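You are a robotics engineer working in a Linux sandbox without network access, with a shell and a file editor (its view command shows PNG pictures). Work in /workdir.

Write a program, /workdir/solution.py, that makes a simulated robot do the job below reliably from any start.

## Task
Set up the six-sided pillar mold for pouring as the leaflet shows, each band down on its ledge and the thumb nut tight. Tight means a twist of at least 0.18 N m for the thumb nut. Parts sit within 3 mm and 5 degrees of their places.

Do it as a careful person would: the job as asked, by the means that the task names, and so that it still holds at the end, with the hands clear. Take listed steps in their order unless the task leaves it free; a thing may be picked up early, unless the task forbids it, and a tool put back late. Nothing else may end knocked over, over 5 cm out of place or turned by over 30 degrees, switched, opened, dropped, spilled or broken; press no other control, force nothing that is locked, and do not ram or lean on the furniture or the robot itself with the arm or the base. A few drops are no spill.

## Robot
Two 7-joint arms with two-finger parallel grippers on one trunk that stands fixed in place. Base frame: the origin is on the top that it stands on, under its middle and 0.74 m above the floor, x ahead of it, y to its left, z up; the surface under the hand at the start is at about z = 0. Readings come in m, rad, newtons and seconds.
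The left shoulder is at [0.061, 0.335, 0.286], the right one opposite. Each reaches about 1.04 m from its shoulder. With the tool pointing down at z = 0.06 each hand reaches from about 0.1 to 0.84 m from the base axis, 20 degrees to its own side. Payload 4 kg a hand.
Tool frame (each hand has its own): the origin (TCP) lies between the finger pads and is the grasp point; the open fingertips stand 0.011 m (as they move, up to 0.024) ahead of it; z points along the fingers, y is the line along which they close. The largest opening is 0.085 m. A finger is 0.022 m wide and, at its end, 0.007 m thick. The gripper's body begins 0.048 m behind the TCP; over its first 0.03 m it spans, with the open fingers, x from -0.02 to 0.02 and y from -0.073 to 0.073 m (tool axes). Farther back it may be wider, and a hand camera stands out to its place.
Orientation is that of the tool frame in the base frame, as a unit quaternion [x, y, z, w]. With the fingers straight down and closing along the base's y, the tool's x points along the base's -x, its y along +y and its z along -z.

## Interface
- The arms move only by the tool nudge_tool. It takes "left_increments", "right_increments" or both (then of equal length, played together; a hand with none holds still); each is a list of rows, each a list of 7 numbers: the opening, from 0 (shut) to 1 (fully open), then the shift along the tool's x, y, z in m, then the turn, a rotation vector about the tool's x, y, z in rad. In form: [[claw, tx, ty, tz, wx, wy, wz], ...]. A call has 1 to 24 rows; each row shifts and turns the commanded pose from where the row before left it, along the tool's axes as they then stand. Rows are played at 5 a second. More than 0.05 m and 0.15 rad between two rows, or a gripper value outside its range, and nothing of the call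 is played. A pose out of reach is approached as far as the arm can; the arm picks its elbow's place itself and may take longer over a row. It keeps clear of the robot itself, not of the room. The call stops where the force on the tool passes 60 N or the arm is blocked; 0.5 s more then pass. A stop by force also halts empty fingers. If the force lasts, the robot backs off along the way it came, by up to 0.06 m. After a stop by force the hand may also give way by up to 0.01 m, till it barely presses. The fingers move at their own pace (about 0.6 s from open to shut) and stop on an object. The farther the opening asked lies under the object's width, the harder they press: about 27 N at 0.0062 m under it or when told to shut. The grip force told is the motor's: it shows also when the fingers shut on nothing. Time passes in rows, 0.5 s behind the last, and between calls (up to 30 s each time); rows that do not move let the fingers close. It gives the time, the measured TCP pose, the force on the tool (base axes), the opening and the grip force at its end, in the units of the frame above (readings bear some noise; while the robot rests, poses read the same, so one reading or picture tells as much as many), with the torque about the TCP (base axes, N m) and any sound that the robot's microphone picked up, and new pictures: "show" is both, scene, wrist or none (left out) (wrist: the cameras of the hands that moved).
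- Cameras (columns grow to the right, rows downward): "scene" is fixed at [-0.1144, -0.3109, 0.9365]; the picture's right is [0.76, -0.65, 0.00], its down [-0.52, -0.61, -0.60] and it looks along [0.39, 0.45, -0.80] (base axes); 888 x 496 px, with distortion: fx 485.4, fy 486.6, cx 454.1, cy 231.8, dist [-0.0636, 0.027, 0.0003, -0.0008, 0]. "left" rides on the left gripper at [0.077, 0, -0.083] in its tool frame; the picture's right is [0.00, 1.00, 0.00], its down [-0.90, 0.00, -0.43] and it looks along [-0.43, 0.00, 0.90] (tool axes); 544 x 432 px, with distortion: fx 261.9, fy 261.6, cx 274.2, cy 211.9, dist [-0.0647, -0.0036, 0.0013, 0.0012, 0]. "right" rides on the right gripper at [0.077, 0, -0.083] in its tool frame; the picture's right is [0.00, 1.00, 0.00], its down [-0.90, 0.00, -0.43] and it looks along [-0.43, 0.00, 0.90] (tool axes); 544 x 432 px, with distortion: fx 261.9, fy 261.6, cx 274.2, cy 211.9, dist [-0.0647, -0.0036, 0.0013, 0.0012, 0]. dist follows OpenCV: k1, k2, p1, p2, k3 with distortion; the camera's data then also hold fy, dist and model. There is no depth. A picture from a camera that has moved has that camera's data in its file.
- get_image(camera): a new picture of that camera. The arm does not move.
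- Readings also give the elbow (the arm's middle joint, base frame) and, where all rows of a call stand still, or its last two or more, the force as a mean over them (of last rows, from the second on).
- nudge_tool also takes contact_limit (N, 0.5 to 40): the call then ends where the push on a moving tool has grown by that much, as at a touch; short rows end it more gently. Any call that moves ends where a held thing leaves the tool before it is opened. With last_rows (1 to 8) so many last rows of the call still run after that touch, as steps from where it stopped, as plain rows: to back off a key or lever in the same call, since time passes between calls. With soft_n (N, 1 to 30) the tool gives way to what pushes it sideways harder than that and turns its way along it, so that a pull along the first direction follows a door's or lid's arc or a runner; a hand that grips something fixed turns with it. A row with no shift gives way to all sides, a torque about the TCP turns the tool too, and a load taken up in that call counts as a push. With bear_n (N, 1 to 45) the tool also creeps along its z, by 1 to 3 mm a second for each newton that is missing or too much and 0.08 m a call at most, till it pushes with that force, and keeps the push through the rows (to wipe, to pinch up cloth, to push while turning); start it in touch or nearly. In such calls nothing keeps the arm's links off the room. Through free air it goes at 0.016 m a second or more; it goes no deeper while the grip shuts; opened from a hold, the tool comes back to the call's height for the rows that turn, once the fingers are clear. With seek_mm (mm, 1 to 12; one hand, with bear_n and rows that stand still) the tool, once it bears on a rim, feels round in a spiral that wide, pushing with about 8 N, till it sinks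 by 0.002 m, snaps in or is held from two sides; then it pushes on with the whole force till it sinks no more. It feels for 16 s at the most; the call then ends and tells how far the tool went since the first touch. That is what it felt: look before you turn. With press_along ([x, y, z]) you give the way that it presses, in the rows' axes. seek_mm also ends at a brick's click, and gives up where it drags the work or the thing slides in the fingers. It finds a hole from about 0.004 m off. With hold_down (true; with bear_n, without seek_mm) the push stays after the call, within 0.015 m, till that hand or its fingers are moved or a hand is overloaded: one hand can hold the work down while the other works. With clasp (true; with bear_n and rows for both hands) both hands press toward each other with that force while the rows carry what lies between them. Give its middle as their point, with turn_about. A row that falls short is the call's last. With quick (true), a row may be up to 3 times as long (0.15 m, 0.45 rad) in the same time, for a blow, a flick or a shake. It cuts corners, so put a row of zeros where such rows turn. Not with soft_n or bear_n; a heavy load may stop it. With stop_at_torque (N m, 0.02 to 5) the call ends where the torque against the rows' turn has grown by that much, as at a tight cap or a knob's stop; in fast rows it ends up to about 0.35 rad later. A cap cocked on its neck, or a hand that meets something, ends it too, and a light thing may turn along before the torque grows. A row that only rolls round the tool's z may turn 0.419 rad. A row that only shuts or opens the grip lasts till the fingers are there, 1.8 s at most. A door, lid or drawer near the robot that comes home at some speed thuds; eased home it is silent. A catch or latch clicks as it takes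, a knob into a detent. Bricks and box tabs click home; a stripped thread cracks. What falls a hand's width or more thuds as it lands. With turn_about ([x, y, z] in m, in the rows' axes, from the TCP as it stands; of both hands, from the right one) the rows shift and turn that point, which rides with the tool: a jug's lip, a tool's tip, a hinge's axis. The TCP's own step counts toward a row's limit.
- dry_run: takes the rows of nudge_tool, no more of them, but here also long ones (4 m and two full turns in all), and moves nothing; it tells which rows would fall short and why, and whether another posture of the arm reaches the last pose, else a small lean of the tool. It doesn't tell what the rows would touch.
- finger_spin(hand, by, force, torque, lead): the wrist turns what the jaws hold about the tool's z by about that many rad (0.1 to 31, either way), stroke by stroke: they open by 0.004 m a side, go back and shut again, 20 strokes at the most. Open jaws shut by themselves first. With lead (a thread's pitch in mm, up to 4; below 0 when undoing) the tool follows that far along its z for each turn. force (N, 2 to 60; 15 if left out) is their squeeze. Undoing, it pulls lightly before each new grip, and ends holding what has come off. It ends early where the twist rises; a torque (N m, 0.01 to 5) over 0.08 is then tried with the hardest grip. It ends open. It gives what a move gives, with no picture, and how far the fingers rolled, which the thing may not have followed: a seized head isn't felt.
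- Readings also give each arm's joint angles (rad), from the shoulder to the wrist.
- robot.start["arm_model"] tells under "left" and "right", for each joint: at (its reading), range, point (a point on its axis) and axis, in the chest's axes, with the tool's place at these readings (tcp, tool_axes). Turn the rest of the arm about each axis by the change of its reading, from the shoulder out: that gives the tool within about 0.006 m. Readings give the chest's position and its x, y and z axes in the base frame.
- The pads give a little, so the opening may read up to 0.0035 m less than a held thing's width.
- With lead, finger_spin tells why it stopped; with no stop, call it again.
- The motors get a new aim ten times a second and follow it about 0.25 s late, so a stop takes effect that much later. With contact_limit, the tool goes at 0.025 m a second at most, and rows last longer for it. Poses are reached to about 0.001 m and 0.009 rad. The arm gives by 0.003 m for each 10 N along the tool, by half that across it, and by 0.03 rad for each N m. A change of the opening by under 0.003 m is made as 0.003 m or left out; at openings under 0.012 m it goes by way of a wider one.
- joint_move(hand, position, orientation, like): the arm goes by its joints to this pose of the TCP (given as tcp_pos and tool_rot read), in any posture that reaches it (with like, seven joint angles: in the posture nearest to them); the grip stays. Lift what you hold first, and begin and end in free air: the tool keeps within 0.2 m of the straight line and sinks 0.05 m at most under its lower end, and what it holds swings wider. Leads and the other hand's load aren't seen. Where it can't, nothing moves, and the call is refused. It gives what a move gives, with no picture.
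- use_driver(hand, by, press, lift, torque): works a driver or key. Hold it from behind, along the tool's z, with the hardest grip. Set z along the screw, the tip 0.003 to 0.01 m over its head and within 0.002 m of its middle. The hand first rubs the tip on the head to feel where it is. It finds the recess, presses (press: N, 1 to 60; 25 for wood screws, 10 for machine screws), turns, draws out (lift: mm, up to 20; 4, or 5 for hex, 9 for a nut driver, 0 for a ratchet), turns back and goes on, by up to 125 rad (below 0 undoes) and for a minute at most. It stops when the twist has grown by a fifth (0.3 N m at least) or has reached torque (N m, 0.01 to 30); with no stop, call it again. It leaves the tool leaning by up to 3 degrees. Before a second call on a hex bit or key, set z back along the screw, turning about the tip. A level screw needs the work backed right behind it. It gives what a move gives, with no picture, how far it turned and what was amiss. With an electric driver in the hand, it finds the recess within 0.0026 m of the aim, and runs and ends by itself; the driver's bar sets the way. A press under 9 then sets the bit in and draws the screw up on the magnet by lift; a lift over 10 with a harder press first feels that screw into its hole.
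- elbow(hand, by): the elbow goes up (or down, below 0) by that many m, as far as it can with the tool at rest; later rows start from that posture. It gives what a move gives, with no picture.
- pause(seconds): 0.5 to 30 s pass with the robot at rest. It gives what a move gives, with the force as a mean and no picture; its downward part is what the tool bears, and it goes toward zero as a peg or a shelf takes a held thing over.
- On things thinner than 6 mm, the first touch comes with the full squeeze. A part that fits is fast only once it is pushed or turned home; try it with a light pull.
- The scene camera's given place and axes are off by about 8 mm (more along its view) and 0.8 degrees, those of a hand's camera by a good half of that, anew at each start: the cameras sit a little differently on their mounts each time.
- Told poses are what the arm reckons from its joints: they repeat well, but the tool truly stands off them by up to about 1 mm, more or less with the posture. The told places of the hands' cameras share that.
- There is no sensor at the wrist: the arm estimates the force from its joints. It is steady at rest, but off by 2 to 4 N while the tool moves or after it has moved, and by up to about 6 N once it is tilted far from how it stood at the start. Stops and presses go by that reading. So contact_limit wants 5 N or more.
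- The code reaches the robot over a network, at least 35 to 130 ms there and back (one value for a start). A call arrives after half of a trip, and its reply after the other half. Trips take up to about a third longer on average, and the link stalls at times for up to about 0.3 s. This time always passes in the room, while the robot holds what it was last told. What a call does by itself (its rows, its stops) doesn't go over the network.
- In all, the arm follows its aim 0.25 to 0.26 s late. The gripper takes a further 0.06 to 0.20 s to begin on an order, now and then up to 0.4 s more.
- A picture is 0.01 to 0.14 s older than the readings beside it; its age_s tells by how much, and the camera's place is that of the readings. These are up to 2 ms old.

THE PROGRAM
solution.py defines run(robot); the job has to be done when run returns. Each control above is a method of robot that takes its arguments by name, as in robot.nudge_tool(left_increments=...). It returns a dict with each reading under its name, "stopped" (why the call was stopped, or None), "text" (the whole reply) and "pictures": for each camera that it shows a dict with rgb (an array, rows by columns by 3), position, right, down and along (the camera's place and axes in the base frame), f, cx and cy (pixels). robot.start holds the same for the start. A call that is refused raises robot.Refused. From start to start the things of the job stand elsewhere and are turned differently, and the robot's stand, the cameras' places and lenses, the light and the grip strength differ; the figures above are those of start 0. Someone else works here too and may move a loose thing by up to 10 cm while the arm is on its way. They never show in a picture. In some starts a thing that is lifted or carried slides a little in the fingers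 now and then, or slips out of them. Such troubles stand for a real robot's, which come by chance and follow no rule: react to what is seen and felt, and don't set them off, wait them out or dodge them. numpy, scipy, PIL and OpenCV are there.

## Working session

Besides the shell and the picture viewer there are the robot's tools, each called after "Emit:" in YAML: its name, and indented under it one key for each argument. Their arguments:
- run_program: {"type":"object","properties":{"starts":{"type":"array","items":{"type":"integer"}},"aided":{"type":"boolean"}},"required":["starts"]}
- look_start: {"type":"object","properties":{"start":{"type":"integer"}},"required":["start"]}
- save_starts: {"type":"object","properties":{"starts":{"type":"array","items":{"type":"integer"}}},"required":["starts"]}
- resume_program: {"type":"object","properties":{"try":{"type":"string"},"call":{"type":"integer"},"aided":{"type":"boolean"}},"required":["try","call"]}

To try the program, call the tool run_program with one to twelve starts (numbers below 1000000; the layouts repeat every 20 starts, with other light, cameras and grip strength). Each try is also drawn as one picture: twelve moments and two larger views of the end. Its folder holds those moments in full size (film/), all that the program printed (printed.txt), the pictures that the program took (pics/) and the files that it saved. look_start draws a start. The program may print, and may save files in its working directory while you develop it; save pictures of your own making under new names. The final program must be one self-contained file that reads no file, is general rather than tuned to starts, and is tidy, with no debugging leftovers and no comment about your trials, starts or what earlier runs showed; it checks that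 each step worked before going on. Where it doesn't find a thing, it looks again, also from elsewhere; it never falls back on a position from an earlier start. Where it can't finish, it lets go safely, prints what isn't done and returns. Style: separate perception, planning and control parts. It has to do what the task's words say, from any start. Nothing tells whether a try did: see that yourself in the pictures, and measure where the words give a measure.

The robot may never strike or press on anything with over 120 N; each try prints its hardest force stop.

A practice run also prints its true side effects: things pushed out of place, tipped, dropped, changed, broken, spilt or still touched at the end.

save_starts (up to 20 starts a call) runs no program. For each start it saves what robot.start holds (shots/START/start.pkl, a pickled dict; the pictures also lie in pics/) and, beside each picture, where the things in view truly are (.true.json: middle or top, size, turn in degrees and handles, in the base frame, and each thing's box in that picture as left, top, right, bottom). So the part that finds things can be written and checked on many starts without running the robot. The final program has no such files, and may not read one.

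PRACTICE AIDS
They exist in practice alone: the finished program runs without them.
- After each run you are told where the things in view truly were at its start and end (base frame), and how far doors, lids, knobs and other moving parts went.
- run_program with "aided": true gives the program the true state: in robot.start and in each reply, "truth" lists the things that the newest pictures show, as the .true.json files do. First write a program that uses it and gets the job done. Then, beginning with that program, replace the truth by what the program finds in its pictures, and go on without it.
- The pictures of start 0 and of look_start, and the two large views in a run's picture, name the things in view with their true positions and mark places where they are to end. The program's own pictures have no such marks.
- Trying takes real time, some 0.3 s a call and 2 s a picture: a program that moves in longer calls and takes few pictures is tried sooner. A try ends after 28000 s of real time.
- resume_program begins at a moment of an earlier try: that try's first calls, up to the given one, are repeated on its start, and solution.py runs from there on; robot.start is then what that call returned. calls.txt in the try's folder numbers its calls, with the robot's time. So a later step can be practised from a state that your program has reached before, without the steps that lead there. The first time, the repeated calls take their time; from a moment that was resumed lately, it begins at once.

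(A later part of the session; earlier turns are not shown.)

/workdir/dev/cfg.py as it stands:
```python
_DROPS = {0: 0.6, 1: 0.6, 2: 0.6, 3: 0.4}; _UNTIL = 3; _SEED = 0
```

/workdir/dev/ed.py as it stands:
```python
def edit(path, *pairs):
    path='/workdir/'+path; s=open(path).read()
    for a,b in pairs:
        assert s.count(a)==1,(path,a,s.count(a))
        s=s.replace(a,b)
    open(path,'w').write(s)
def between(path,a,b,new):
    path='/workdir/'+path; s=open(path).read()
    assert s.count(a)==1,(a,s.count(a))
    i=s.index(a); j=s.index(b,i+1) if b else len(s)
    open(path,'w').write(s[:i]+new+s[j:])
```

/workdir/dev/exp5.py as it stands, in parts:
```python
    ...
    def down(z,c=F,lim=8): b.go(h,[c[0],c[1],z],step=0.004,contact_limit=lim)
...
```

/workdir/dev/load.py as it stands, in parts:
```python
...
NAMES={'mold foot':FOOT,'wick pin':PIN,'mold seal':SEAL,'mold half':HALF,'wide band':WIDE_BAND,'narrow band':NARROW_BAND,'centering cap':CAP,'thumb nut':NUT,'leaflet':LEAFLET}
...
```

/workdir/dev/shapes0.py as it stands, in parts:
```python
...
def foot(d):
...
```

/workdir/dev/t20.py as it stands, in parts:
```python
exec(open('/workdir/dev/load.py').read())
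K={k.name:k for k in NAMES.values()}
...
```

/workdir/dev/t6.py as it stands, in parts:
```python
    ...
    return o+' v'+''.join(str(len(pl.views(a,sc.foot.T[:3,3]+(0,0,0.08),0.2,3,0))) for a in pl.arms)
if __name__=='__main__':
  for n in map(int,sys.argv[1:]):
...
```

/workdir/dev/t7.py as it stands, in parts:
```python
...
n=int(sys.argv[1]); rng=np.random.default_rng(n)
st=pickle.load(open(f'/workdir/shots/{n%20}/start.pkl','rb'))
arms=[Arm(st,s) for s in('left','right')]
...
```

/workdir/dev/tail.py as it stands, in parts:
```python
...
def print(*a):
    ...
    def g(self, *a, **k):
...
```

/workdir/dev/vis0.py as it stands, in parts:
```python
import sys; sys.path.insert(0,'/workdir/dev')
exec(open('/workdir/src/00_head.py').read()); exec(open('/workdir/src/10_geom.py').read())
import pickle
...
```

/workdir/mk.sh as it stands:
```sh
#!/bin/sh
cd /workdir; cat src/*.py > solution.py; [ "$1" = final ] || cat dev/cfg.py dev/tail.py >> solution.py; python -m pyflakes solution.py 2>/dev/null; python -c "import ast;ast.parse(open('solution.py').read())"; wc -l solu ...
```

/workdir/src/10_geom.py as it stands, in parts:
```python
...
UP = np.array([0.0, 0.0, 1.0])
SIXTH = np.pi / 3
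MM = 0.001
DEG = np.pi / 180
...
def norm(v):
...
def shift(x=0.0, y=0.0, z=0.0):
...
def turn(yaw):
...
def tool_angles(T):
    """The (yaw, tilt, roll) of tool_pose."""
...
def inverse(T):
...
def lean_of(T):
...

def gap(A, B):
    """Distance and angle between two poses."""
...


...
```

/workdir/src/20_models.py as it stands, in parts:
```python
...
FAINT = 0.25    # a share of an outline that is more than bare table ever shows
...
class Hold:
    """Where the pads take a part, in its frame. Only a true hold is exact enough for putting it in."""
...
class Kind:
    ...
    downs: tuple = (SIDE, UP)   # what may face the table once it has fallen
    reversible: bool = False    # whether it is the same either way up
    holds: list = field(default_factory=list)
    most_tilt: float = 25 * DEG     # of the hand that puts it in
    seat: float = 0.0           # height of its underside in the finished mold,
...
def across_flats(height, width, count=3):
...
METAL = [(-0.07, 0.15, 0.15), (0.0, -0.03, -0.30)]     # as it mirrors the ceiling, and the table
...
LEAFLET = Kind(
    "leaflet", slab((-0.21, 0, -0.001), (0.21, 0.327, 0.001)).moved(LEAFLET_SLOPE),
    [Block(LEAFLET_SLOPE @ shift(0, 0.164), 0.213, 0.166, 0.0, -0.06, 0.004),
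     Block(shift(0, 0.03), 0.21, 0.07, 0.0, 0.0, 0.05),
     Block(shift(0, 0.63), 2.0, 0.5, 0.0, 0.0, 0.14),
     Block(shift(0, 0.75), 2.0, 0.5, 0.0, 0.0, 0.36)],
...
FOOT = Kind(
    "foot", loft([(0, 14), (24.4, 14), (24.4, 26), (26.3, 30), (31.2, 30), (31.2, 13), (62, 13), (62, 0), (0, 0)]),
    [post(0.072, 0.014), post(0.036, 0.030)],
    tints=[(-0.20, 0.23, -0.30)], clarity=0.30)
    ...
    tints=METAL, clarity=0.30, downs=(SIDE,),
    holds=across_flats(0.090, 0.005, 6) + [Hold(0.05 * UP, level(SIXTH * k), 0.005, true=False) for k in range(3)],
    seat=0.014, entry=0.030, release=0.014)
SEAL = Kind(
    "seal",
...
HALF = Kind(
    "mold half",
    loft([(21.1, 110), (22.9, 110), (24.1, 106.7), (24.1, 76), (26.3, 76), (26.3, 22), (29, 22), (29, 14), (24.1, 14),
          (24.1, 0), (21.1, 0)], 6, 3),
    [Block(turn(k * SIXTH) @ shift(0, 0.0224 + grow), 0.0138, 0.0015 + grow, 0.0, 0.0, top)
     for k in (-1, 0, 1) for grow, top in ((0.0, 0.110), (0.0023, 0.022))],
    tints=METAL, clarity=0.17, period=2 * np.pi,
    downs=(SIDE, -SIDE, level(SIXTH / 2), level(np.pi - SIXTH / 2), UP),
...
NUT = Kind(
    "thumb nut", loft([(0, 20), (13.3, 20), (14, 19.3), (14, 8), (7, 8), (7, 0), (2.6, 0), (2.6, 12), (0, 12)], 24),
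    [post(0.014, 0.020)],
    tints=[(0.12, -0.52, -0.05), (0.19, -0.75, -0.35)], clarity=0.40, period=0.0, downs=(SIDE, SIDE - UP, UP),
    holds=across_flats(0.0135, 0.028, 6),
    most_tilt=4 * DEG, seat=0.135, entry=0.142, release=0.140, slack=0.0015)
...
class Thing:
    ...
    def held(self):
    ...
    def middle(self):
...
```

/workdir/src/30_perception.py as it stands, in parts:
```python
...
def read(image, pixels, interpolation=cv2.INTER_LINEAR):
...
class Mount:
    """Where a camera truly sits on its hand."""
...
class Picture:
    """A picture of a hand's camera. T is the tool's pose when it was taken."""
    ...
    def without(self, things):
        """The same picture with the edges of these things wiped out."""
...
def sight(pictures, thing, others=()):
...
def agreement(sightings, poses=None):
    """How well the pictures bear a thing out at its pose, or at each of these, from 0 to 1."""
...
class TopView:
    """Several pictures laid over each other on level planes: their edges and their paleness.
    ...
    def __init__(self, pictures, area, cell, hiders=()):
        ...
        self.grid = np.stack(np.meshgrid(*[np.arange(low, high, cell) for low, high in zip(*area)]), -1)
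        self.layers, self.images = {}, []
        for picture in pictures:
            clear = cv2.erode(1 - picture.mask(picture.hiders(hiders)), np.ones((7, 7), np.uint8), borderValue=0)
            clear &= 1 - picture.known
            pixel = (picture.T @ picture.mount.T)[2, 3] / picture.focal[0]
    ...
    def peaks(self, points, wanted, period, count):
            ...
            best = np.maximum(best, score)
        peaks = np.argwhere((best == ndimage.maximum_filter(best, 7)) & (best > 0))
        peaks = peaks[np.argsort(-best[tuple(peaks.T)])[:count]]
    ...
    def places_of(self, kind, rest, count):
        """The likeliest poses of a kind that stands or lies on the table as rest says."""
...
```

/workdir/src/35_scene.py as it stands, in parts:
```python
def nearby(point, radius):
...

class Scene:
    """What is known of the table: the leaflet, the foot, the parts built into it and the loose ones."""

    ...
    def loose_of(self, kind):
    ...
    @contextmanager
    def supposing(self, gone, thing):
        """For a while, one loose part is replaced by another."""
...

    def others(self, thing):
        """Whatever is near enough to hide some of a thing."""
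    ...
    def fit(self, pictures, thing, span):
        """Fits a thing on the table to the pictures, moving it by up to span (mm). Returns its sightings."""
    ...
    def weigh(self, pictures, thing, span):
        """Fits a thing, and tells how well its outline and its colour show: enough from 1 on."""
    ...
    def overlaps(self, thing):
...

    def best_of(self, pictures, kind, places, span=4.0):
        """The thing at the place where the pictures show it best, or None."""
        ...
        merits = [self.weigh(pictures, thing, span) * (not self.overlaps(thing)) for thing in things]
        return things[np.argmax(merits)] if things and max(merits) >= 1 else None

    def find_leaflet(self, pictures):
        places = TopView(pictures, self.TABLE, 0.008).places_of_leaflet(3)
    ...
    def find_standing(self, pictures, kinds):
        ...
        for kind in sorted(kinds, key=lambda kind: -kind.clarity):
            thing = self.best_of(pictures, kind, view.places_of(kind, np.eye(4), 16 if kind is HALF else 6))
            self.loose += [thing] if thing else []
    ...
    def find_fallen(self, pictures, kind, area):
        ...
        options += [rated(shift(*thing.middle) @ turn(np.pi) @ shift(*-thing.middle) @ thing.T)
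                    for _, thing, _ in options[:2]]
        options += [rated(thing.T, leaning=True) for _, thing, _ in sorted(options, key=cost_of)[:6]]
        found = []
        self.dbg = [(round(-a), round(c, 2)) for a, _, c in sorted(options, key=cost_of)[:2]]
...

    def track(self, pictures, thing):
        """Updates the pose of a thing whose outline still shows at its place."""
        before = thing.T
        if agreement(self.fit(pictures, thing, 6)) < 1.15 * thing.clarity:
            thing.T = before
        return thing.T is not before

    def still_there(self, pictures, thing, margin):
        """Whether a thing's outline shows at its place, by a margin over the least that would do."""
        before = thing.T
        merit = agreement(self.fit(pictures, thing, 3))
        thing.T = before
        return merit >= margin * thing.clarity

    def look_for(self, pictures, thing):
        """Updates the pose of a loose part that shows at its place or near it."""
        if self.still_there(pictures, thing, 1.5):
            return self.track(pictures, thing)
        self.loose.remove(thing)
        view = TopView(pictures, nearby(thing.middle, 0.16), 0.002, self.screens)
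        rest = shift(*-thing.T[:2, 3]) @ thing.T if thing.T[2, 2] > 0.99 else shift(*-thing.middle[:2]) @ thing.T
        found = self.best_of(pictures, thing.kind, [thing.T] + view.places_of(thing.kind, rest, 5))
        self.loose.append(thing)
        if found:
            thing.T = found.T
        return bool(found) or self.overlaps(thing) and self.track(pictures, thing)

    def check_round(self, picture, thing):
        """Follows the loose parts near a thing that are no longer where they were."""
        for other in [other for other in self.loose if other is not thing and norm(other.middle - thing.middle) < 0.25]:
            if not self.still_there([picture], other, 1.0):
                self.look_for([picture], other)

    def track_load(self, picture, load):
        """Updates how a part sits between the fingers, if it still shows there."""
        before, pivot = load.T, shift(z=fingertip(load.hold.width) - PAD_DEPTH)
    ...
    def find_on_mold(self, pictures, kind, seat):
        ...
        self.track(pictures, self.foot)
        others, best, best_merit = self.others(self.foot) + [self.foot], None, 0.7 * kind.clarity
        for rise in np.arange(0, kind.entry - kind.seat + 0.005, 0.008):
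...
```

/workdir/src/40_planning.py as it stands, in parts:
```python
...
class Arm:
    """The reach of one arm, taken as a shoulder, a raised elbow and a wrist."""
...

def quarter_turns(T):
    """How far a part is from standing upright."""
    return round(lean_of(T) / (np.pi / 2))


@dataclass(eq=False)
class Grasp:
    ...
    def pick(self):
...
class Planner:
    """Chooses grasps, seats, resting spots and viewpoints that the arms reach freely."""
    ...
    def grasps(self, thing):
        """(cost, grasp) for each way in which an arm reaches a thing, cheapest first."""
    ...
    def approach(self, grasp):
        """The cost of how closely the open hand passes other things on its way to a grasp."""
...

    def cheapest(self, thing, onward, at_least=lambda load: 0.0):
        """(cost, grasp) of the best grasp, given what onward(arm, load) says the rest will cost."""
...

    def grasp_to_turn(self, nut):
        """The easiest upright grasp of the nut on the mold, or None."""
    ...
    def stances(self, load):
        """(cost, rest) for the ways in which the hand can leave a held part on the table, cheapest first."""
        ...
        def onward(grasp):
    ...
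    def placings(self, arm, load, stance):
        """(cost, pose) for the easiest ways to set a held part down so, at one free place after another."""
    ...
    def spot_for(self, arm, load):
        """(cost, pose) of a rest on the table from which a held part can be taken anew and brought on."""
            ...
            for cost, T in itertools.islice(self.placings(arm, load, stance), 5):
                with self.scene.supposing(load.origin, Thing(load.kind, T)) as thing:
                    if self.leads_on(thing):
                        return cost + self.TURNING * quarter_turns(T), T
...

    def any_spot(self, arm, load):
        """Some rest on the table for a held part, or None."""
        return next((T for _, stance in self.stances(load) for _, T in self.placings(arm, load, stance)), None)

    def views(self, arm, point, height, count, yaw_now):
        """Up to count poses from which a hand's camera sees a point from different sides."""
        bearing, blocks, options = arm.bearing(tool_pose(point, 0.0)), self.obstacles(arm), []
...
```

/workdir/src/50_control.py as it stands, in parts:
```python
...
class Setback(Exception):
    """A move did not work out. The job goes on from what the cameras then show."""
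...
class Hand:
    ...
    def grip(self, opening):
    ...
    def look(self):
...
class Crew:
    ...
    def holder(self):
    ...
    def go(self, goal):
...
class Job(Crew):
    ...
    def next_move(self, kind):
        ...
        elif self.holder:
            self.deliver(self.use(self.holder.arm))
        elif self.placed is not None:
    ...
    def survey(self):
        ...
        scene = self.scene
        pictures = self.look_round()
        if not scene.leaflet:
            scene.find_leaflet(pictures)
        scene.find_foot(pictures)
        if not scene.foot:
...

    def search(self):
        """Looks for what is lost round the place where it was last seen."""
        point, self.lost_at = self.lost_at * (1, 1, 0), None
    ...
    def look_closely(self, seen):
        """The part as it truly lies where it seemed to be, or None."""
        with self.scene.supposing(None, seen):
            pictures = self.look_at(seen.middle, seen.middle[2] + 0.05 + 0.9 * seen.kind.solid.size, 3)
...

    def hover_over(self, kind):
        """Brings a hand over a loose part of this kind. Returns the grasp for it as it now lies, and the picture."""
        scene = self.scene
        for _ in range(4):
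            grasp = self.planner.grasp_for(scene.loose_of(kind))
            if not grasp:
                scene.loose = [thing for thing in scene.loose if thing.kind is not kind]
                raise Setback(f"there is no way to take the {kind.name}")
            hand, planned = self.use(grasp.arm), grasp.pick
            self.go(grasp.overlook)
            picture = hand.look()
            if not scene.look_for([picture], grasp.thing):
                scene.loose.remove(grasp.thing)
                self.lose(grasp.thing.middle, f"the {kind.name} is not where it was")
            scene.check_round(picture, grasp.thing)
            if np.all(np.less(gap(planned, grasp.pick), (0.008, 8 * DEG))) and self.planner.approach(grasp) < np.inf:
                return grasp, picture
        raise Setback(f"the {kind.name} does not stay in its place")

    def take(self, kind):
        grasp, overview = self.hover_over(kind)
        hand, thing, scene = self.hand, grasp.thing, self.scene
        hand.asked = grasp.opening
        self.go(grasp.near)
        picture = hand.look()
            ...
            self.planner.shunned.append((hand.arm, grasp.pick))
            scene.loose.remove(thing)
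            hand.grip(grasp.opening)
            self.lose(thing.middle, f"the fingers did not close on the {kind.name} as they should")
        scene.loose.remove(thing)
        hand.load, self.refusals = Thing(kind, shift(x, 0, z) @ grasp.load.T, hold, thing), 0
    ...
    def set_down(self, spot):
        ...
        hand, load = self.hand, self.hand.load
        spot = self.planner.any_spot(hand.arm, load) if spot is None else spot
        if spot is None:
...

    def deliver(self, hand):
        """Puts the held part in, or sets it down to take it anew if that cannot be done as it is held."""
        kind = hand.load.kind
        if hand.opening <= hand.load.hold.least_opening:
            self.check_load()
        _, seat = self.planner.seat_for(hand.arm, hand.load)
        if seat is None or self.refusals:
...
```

```bash
cd /workdir; cat > /tmp/e3.py <<'EOF'
exec(open('/workdir/dev/ed.py').read())
edit('src/20_models.py',
 ("tints=METAL, clarity=0.17, period", "tints=METAL, clarity=FAINT, period"),
 ("    holds=across_flats(0.090, 0.005, 6) + [Hold(0.05 * UP, level(SIXTH * k), 0.005, true=False) for k in range(3)],\n",
  "    holds=across_flats(0.090, 0.005, 6)\n    + [replace(hold, true=False) for height in (0.050, 0.110) for hold in across_flats(height, 0.005, 6)],\n"))
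between('src/35_scene.py', "    def look_for(self, pictures, thing):", "    def track_load(", '''    def look_for(self, pictures, thing):
        """Updates the pose of a loose part that shows at its place, or clearly near it. Returns whether it does."""
        if not self.still_there(pictures, thing, 1.5):
            with self.supposing([thing], []):
                bare = [picture.without(self.things) for picture in pictures]
                view = TopView(bare, nearby(thing.middle, 0.16), 0.002, self.screens)
                rest = shift(*-(thing.middle if quarter_turns(thing.T) else thing.T[:3, 3])[:2]) @ thing.T
                moved = self.best_of(bare, thing.kind, view.places_of(thing.kind, rest, 5), least=1.25)
            if moved:
                thing.T = moved.T
                return True
        return self.track(pictures, thing)

    def check_round(self, picture, thing):
        """Follows the loose parts near a thing that are no longer where they were."""
        for other in self.loose:
            if other is not thing and norm(other.middle - thing.middle) < 0.25:
                if not self.still_there([picture], other, 1.0):
                    self.look_for([picture], other)

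''')
between('src/35_scene.py', "    def supposing(self, gone, thing):", "    def others(", '''    def supposing(self, gone, added):
        """For a while, some loose parts are taken to be gone and others to be there."""
        loose, self.loose = self.loose, [thing for thing in self.loose if thing not in gone] + added
        try:
            yield
        finally:
            self.loose = loose

''')
edit('src/35_scene.py',
 ("def best_of(self, pictures, kind, places, span=4.0):", "def best_of(self, pictures, kind, places, span=4.0, least=1.0):"),
 ("max(merits) >= 1 else None", "max(merits) >= least else None"),
 ("[self.foot], None, 0.7 * kind.clarity", "[self.foot], None, FAINT"))
edit('src/30_perception.py',
 ("        self.layers, self.images = {}, []\n", '''        self.layers, self.images = {}, []
        level = np.pad(self.grid, ((0, 0), (0, 0), (0, 1)), constant_values=0.02)
        self.free = np.all([block.distance(level) > 0 for thing in hiders for block in thing.blocks], axis=0)
'''),
 ("& (best > 0))", "& (best > 0) & self.free)"))
edit('src/10_geom.py', ('''def gap(A, B):''', '''def quarter_turns(T):
    """How far a part is from standing upright."""
    return round(lean_of(T) / (np.pi / 2))


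def gap(A, B):'''))
edit('src/40_planning.py', ('''def quarter_turns(T):
    """How far a part is from standing upright."""
    return round(lean_of(T) / (np.pi / 2))


''', ''),
 ('''                with self.scene.supposing(load.origin, Thing(load.kind, T)) as thing:
''', '''                thing = Thing(load.kind, T)
                with self.scene.supposing([load.origin], [thing]):
'''))
between('src/40_planning.py', "    def cheapest(self", "    def grasp_to_turn(", '''    def cheapest(self, things, onward, at_least=lambda load: 0.0):
        """The best grasp of one of these things, given what onward(arm, load) says the rest will cost; or None."""
        best = (np.inf, None)
        options = [(cost + at_least(grasp.load), cost, grasp) for thing in things for cost, grasp in self.grasps(thing)]
        for bound, cost, grasp in sorted(options, key=cost_of):
            if bound >= best[0]:
                break
            crowding = self.approach(grasp)
            if bound + crowding < best[0]:
                best = min(best, (cost + crowding + onward(grasp.arm, grasp.load)[0], grasp), key=cost_of)
        return best[1]

    def setting_down(self, load):
        """The least that it costs to set a held part down."""
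        return min((cost for cost, _ in self.stances(load)), default=np.inf) + 0.8

    def grasp_for(self, things):
        """The best grasp of one of these things: to put it in, to turn it, or to get it out of a tight place."""
        return (self.cheapest(things, self.seat_for) or self.cheapest(things, self.spot_for, self.setting_down)
                or self.cheapest(things, self.any_spot, self.setting_down))

    def grasp_to_free(self, things):
        """A grasp of a loose part that keeps the hands from these things, or None."""
        def distance(other):
            return min(norm(other.middle - thing.middle) for thing in things)

        gone = []
        for other in sorted((other for other in self.scene.loose if other not in things), key=distance)[:3]:
            gone.append(other)
            with self.scene.supposing(gone, []):
                freed = self.grasp_for(things)
            if freed:
                return self.cheapest([other], self.any_spot, self.setting_down)
        return None

''')
between('src/40_planning.py', "    def any_spot(self", "    def views(", '''    def any_spot(self, arm, load):
        """(cost, pose) of some rest on the table for a held part."""
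        return next(((cost + self.TURNING * quarter_turns(T), T) for _, stance in self.stances(load)
                     for cost, T in self.placings(arm, load, stance)), (np.inf, None))

''')
edit('src/50_control.py',
 ("with self.scene.supposing(None, seen):", "with self.scene.supposing([], [seen]):"),
 ("spot = self.planner.any_spot(hand.arm, load) if spot is None else spot", "spot = self.planner.any_spot(hand.arm, load)[1] if spot is None else spot"),
 ('''        pictures = self.look_round()
''', '''        pictures = self.look_round()
        if not pictures:
            raise Setback("the hands do not get over the table")
'''),
 ("            self.deliver(self.use(self.holder.arm))", "            self.deliver(kind)"),
 ('''    def deliver(self, hand):
        """Puts the held part in, or sets it down to take it anew if that cannot be done as it is held."""
        kind = hand.load.kind
        if hand.opening <= hand.load.hold.least_opening:
            self.check_load()
''', '''    def deliver(self, kind):
        """Puts the held part in, or sets it down if it was only in the way or cannot go in as it is held."""
        hand = self.use(self.holder.arm)
        if hand.opening <= hand.load.hold.least_opening:
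            self.check_load()
        if hand.load.kind is not kind:
            return self.set_down(None)
'''))
between('src/50_control.py', "    def hover_over(self, kind):", "        hand.asked = grasp.opening\n", '''    def hover_over(self, kind):
        """Brings a hand over a loose part of this kind, or over one in its way. Returns the grasp and a picture."""
        scene = self.scene
        for _ in range(4):
            things = scene.loose_of(kind)
            grasp = self.planner.grasp_for(things) or self.planner.grasp_to_free(things)
            if not grasp:
                self.lose_track(things[0], "is out of the hands' reach")
            hand, planned = self.use(grasp.arm), grasp.pick
            self.go(grasp.overlook)
            picture = hand.look()
            if not scene.look_for([picture], grasp.thing):
                self.lose_track(grasp.thing, "is not where it was")
            scene.check_round(picture, grasp.thing)
            if np.all(np.less(gap(planned, grasp.pick), (0.008, 8 * DEG))) and self.planner.approach(grasp) < np.inf:
                return grasp, picture
        self.lose_track(grasp.thing, "does not stay in its place")

    def take(self, wanted):
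        grasp, overview = self.hover_over(wanted)
        hand, thing, kind, scene = self.hand, grasp.thing, grasp.thing.kind, self.scene
''')
edit('src/50_control.py',
 ('''            scene.loose.remove(thing)
            hand.grip(grasp.opening)
            self.lose(thing.middle, f"the fingers did not close on the {kind.name} as they should")
''', '''            hand.grip(grasp.opening)
            self.lose_track(thing, "is not between the fingers as it should be")
'''),
 ('''    def search(self):
''', '''    def lose_track(self, thing, how):
        """Stops trusting the place of a loose part."""
        self.scene.loose.remove(thing)
        self.lose(thing.middle, f"the {thing.kind.name} {how}")

    def search(self):
'''))
EOF
python /tmp/e3.py; ./mk.sh; export OMP_NUM_THREADS=1; cat > dev/t21.py <<'EOF'
# replays the planner on the scene of a shot: RUN call kind
exec(open('/workdir/dev/load.py').read())
K={k.name:k for k in NAMES.values()}
def scene_at(run,call):
    S=pickle.load(open(glob.glob(f'/workdir/runs/{run}*/shots.pkl')[0],'rb')); s=min(S,key=lambda s:abs(s['call']-call))
    sc=Scene(); sc.calibrated=True; load=None
    for n,T,h in s['scene']:
        if h: load=(K[n],T)
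        elif n=='leaflet': sc.leaflet=Thing(LEAFLET,T)
        elif n=='foot': sc.foot=Thing(FOOT,T)
        elif norm((T[:3,3]-sc.foot.T[:3,3])[:2])<0.005 and T[2,2]>0.999: sc.built.append(Thing(K[n],inverse(sc.foot.T)@T))
        else: sc.loose.append(Thing(K[n],T))
    n=int(run.split('start')[1]); st=pickle.load(open(f'/workdir/shots/{n%20}/start.pkl','rb'))
    return sc,Planner([Arm(st,x) for x in('left','right')],sc),s,load
if __name__=='__main__' and len(sys.argv)>3:
    sc,pl,s,_=scene_at(sys.argv[1],int(sys.argv[2])); k=K[sys.argv[3]]
    print([(t.kind.name,t.middle.round(3)) for t in sc.loose])
    t0=time.time(); g=pl.grasp_for(sc.loose_of(k)) or pl.grasp_to_free(sc.loose_of(k))
    print(g and (g.arm.side,g.thing.kind.name,g.thing.kind.holds.index(g.load.hold),tool_angles(g.pick)/DEG,g.pick[:3,3]),time.time()-t0)
    if g: print(pl.spot_for(g.arm,g.load), pl.any_spot(g.arm,g.load))
EOF
python dev/t21.py 035_start217 92 "wick pin"; python - <<'EOF'
exec(open('/workdir/dev/load.py').read())
S=pickle.load(open('/workdir/runs/035_start217/shots.pkl','rb'))
for s in S:
    if 85<s['call']<100: print(s['call'],[(n,T[:3,3].round(3)) for n,T,h in s['scene'] if n in('wick pin','mold half')])
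EOF
```

```text
2231 solution.py
[('wide band', array([0.183, 0.032, 0.008])), ('narrow band', array([ 0.194, -0.155,  0.008])), ('thumb nut', array([ 0.348, -0.15 ,  0.01 ])), ('centering cap', array([0.306, 0.186, 0.007])), ('mold half', array([0.187, 0.132, 0.055])), ('seal', array([0.193, 0.237, 0.012])), ('mold half', array([0.304, 0.12 , 0.055]))]
86 [('mold half', array([0.197, 0.143, 0.   ])), ('mold half', array([0.391, 0.237, 0.   ])), ('wick pin', array([0.356, 0.022, 0.039]))]
88 [('mold half', array([0.197, 0.143, 0.   ])), ('mold half', array([0.391, 0.237, 0.   ]))]
92 [('mold half', array([0.197, 0.143, 0.   ])), ('mold half', array([0.318, 0.115, 0.   ]))]
95 [('mold half', array([0.197, 0.143, 0.   ])), ('mold half', array([0.318, 0.115, 0.   ]))]
97 [('mold half', array([0.197, 0.143, 0.   ])), ('mold half', array([0.318, 0.115, 0.   ]))]
99 [('mold half', array([0.197, 0.143, 0.   ])), ('mold half', array([0.318, 0.115, 0.   ]))]Traceback (most recent call last):
  File "/workdir/dev/t21.py", line 18, in <module>
    t0=time.time(); g=pl.grasp_for(sc.loose_of(k)) or pl.grasp_to_free(sc.loose_of(k))
                                                      ~~~~~~~~~~~~~~~~^^^^^^^^^^^^^^^^
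  File "/workdir/src/40_planning.py", line 325, in grasp_to_free
    for other in sorted((other for other in self.scene.loose if other not in things), key=distance)[:3]:
                 ~~~~~~^^^^^^^^^^^^^^^^^^^^^^^^^^^^^^^^^^^^^^^^^^^^^^^^^^^^^^^^^^^^^^^^^^^^^^^^^^^^
  File "/workdir/src/40_planning.py", line 322, in distance
    return min(norm(other.middle - thing.middle) for thing in things)
ValueError: min() iterable argument is empty
```

```bash
cd /workdir; export OMP_NUM_THREADS=1; python dev/t21.py 035_start217 86 "wick pin"; cat > /tmp/t.py <<'EOF'
import sys; sys.argv=sys.argv[:1]
exec(open('/workdir/dev/t21.py').read())
for run,c0,c1 in (('035_start217',86,92),('035_start215',87,90)):
    sc,pl,_,_=scene_at(run,c0); _,_,s,_=scene_at(run,c1)
    p=Picture(s,s['tcp'],Mount(s['mount']),s['opening'])
    b=[t.middle for t in sc.loose]; t0=time.time()
    sc.check_round(p,Thing(NUT,shift(*s['tcp'][:2,3])))
    print([(t.kind.name,round(norm(t.middle-m)/MM)) for t,m in zip(sc.loose,b)],time.time()-t0)
# a moved part: pretend that each lay 8 cm away
rng=np.random.default_rng(0); import collections; R=collections.Counter()
for f in sorted(glob.glob('/workdir/runs/021*/shots.pkl'))[:6]:
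    S=pickle.load(open(f,'rb'))
    for s in S:
        if 'hover_over' in s['tag']:
            sc,pl,s,_=scene_at(f.split('/')[-2],s['call']); p=Picture(s,s['tcp'],Mount(s['mount']),s['opening'])
            if not sc.loose: continue
            t=min(sc.loose,key=lambda t:norm((t.middle-s['tcp'][:3,3])[:2])); m=t.middle; T=t.T
            a=rng.uniform(0,6.3); t.T=shift(0.08*np.cos(a),0.08*np.sin(a))@T@turn(0.3)
            r=sc.look_for([p],t); R[t.kind.name,r,bool(norm(t.middle-m)<0.004)]+=1
print(sorted(R.items()))
EOF
python /tmp/t.py
```

```text
[('wide band', array([0.183, 0.032, 0.008])), ('narrow band', array([ 0.194, -0.155,  0.008])), ('thumb nut', array([ 0.348, -0.15 ,  0.01 ])), ('seal', array([0.193, 0.237, 0.012])), ('centering cap', array([0.306, 0.186, 0.007])), ('mold half', array([0.187, 0.132, 0.055])), ('mold half', array([0.376, 0.237, 0.055])), ('wick pin', array([0.32 , 0.071, 0.021]))]
('right', 'wick pin', 5, array([124.626,  24.   ,   4.466]), array([0.303, 0.098, 0.03 ])) 4.521979093551636
(np.float64(10.59373428373639), array([[-0.  ,  1.  ,  0.  ,  0.56],
       [-1.  , -0.  ,  0.  ,  0.33],
       [ 0.  ,  0.  ,  1.  ,  0.  ],
       [ 0.  ,  0.  ,  0.  ,  1.  ]])) (np.float64(10.59373428373639), array([[-0.  ,  1.  ,  0.  ,  0.56],
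       [-1.  , -0.  ,  0.  ,  0.33],
       [ 0.  ,  0.  ,  1.  ,  0.  ],
       [ 0.  ,  0.  ,  0.  ,  1.  ]]))
[('wide band', 0), ('narrow band', 0), ('thumb nut', 0), ('seal', 0), ('centering cap', 0), ('mold half', 0), ('mold half', 0), ('wick pin', 0)] 1.4772789478302002
[('wide band', 0), ('narrow band', 0), ('thumb nut', 0), ('seal', 0), ('centering cap', 0), ('mold half', 0), ('mold half', 0)] 1.0826044082641602
[(('centering cap', True, True), 6), (('mold half', False, False), 1), (('mold half', True, False), 8), (('mold half', True, True), 4), (('narrow band', True, True), 6), (('seal', True, True), 6), (('thumb nut', True, True), 8), (('wick pin', True, True), 6), (('wide band', True, True), 7)]
```

```bash
cd /workdir; export OMP_NUM_THREADS=1; cat > dev/t22.py <<'EOF'
import sys; sys.argv=sys.argv[:1]
exec(open('/workdir/dev/t21.py').read())
rng=np.random.default_rng(0)
for f in sorted(glob.glob('/workdir/runs/021*/shots.pkl')):
    S=pickle.load(open(f,'rb'))
    for s in S:
        if 'hover_over' in s['tag']:
            sc,pl,s,_=scene_at(f.split('/')[-2],s['call']); p=Picture(s,s['tcp'],Mount(s['mount']),s['opening'])
            if not sc.loose: continue
            t=min(sc.loose,key=lambda t:norm((t.middle-s['tcp'][:3,3])[:2])); m=t.middle; T=t.T
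            if t.kind is not HALF: continue
            a0=agreement(sight([p],t,sc.others(t)))
            a=rng.uniform(0,6.3); t.T=shift(0.08*np.cos(a),0.08*np.sin(a))@T@turn(0.3); t0=time.time()
            r=sc.look_for([p],t); print(f[-19:-10],s['call'],r,'true agr %.2f'%a0,'got %.2f'%agreement(sight([p],t,sc.others(t))),round(norm(t.middle-m)/MM),round(gap(t.T,T)[1]/DEG),'%.1fs'%(time.time()-t0))
EOF
python dev/t22.py
```

```text
_start120 147 True true agr 0.61 got 0.39 14 60 1.2s
_start120 188 True true agr 0.43 got 0.49 0 0 1.3s
_start121 177 False true agr 0.44 got 0.00 78 17 1.8s
_start121 210 True true agr 0.63 got 0.64 0 0 1.6s
_start125 145 True true agr 0.62 got 0.38 14 60 1.5s
_start125 181 True true agr 0.59 got 0.38 14 60 1.2s
_start126 150 True true agr 0.56 got 0.34 14 60 1.3s
_start126 185 True true agr 0.65 got 0.66 0 0 1.6s
_start127 148 True true agr 0.51 got 0.53 0 0 1.0s
_start127 184 True true agr 0.60 got 0.37 15 59 1.6s
_start127 211 True true agr 0.52 got 0.32 14 60 1.5s
_start128 148 True true agr 0.67 got 0.67 0 0 1.3s
_start128 185 True true agr 0.66 got 0.42 14 60 1.3s
_start129 142 True true agr 0.54 got 0.38 14 60 1.5s
_start129 198 False true agr 0.49 got -0.01 76 17 1.2s
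_start130 151 True true agr 0.54 got 0.55 0 0 1.2s
_start130 177 True true agr 0.50 got 0.52 0 0 1.2s
```

```bash
cd /workdir; export OMP_NUM_THREADS=1; cat > /tmp/e4.py <<'EOF'
exec(open('/workdir/dev/ed.py').read())
edit('src/20_models.py',
 ('''    reversible: bool = False    # whether it is the same either way up
''','''    reversible: bool = False    # whether it is the same either way up
    mistakes: tuple = ()        # turns about z that leave much of its outline where it was
'''),
 ("tints=METAL, clarity=FAINT, period=2 * np.pi,", "tints=METAL, clarity=FAINT, period=2 * np.pi, mistakes=(SIXTH, -SIXTH),"))
between('src/35_scene.py', "    def best_of(self", "    def find_leaflet(", '''    def best_of(self, pictures, kind, places, span=4.0, least=1.0):
        """The thing at the place where the pictures show it best, or None."""
        def rated(poses):
            things = [thing for thing in (Thing(kind, T) for T in poses) if not self.overlaps(thing)]
            return [(-self.weigh(pictures, thing, span) * (not self.overlaps(thing)), thing) for thing in things]

        options = sorted(rated(places), key=cost_of)
        options += rated(thing.T @ turn(yaw) for _, thing in options[:2] for yaw in kind.mistakes)
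        return min(options + [(-least, None)], key=cost_of)[1]

''')
between('src/35_scene.py', "    def track(self, pictures, thing):", "    def still_there(", '''    def track(self, pictures, thing):
        """Updates the pose of a thing whose outline still shows at its place. Returns whether it does."""
        before = thing.T
        options = [(-1.15 * thing.clarity, before)]
        for yaw in (0.0, *thing.kind.mistakes):
            thing.T = before @ turn(yaw)
            merit = agreement(self.fit(pictures, thing, 6))
            options.append((-merit + 0.05 * bool(yaw), thing.T))
        thing.T = min(options, key=cost_of)[1]
        return thing.T is not before

''')
edit('src/35_scene.py',
 ("view.places_of(kind, np.eye(4), 16 if kind is HALF else 6))", "view.places_of(kind, np.eye(4), tries_for(kind)))"),
 ("view.places_of(thing.kind, rest, 5), least=1.25)", "view.places_of(thing.kind, rest, tries_for(thing.kind)),\n                                     least=1.25)"),
 ('''class Scene:
''','''def tries_for(kind):
    """How many places have to be tried for a kind: a half shows little from above."""
    return 16 if kind is HALF else 6


class Scene:
'''),
 ('''                    for _, thing, _ in options[:2]]
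''','''                    for _, thing, _ in options[:2]]
        options += [rated(options[0][1].T @ turn(yaw)) for yaw in kind.mistakes if options]
'''))
EOF
python /tmp/e4.py; python dev/t22.py
```

```text
_start120 147 True true agr 0.61 got 0.64 0 0 2.1s
_start120 188 True true agr 0.43 got 0.49 0 0 2.1s
_start121 177 True true agr 0.44 got 0.46 0 0 2.5s
_start121 210 True true agr 0.63 got 0.64 0 0 2.3s
_start125 145 True true agr 0.62 got 0.64 0 0 2.3s
_start125 181 True true agr 0.59 got 0.63 0 0 2.2s
_start126 150 True true agr 0.56 got 0.57 0 0 2.1s
_start126 185 True true agr 0.65 got 0.66 0 0 2.3s
_start127 148 True true agr 0.51 got 0.53 0 0 1.9s
_start127 184 True true agr 0.60 got 0.61 0 0 2.4s
_start127 211 True true agr 0.52 got 0.52 0 0 2.5s
_start128 148 True true agr 0.67 got 0.67 0 0 2.3s
_start128 185 True true agr 0.66 got 0.68 0 0 2.4s
_start129 142 True true agr 0.54 got 0.56 0 0 2.5s
_start129 198 True true agr 0.49 got 0.51 0 0 2.1s
_start130 151 True true agr 0.54 got 0.55 0 0 2.3s
_start130 177 True true agr 0.50 got 0.52 0 0 2.2s
```

```bash
cd /workdir; echo '_DROPS = {0: 0.2, 1: 0.25, 2: 0.2, 3: 0.2, 4: 0.25, 5: 0.25, 6: 0.5, 7: 0.5}; _UNTIL = 9; _SEED = 0' > dev/cfg.py; ./mk.sh; cat > dev/sum.sh <<'EOF'
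#!/bin/sh
for d in /workdir/runs/$1*; do echo "== $d"; grep -E "found|set down|^> #[0-9]+ [A-Z]|SOUND|stopped:" $d/log.txt | grep -v "finger_spin stopped" | sed 's/np.float64//g; s/array//g' | cut -c1-${2:-170}; done
EOF
chmod +x dev/sum.sh
```

```text
2247 solution.py
```

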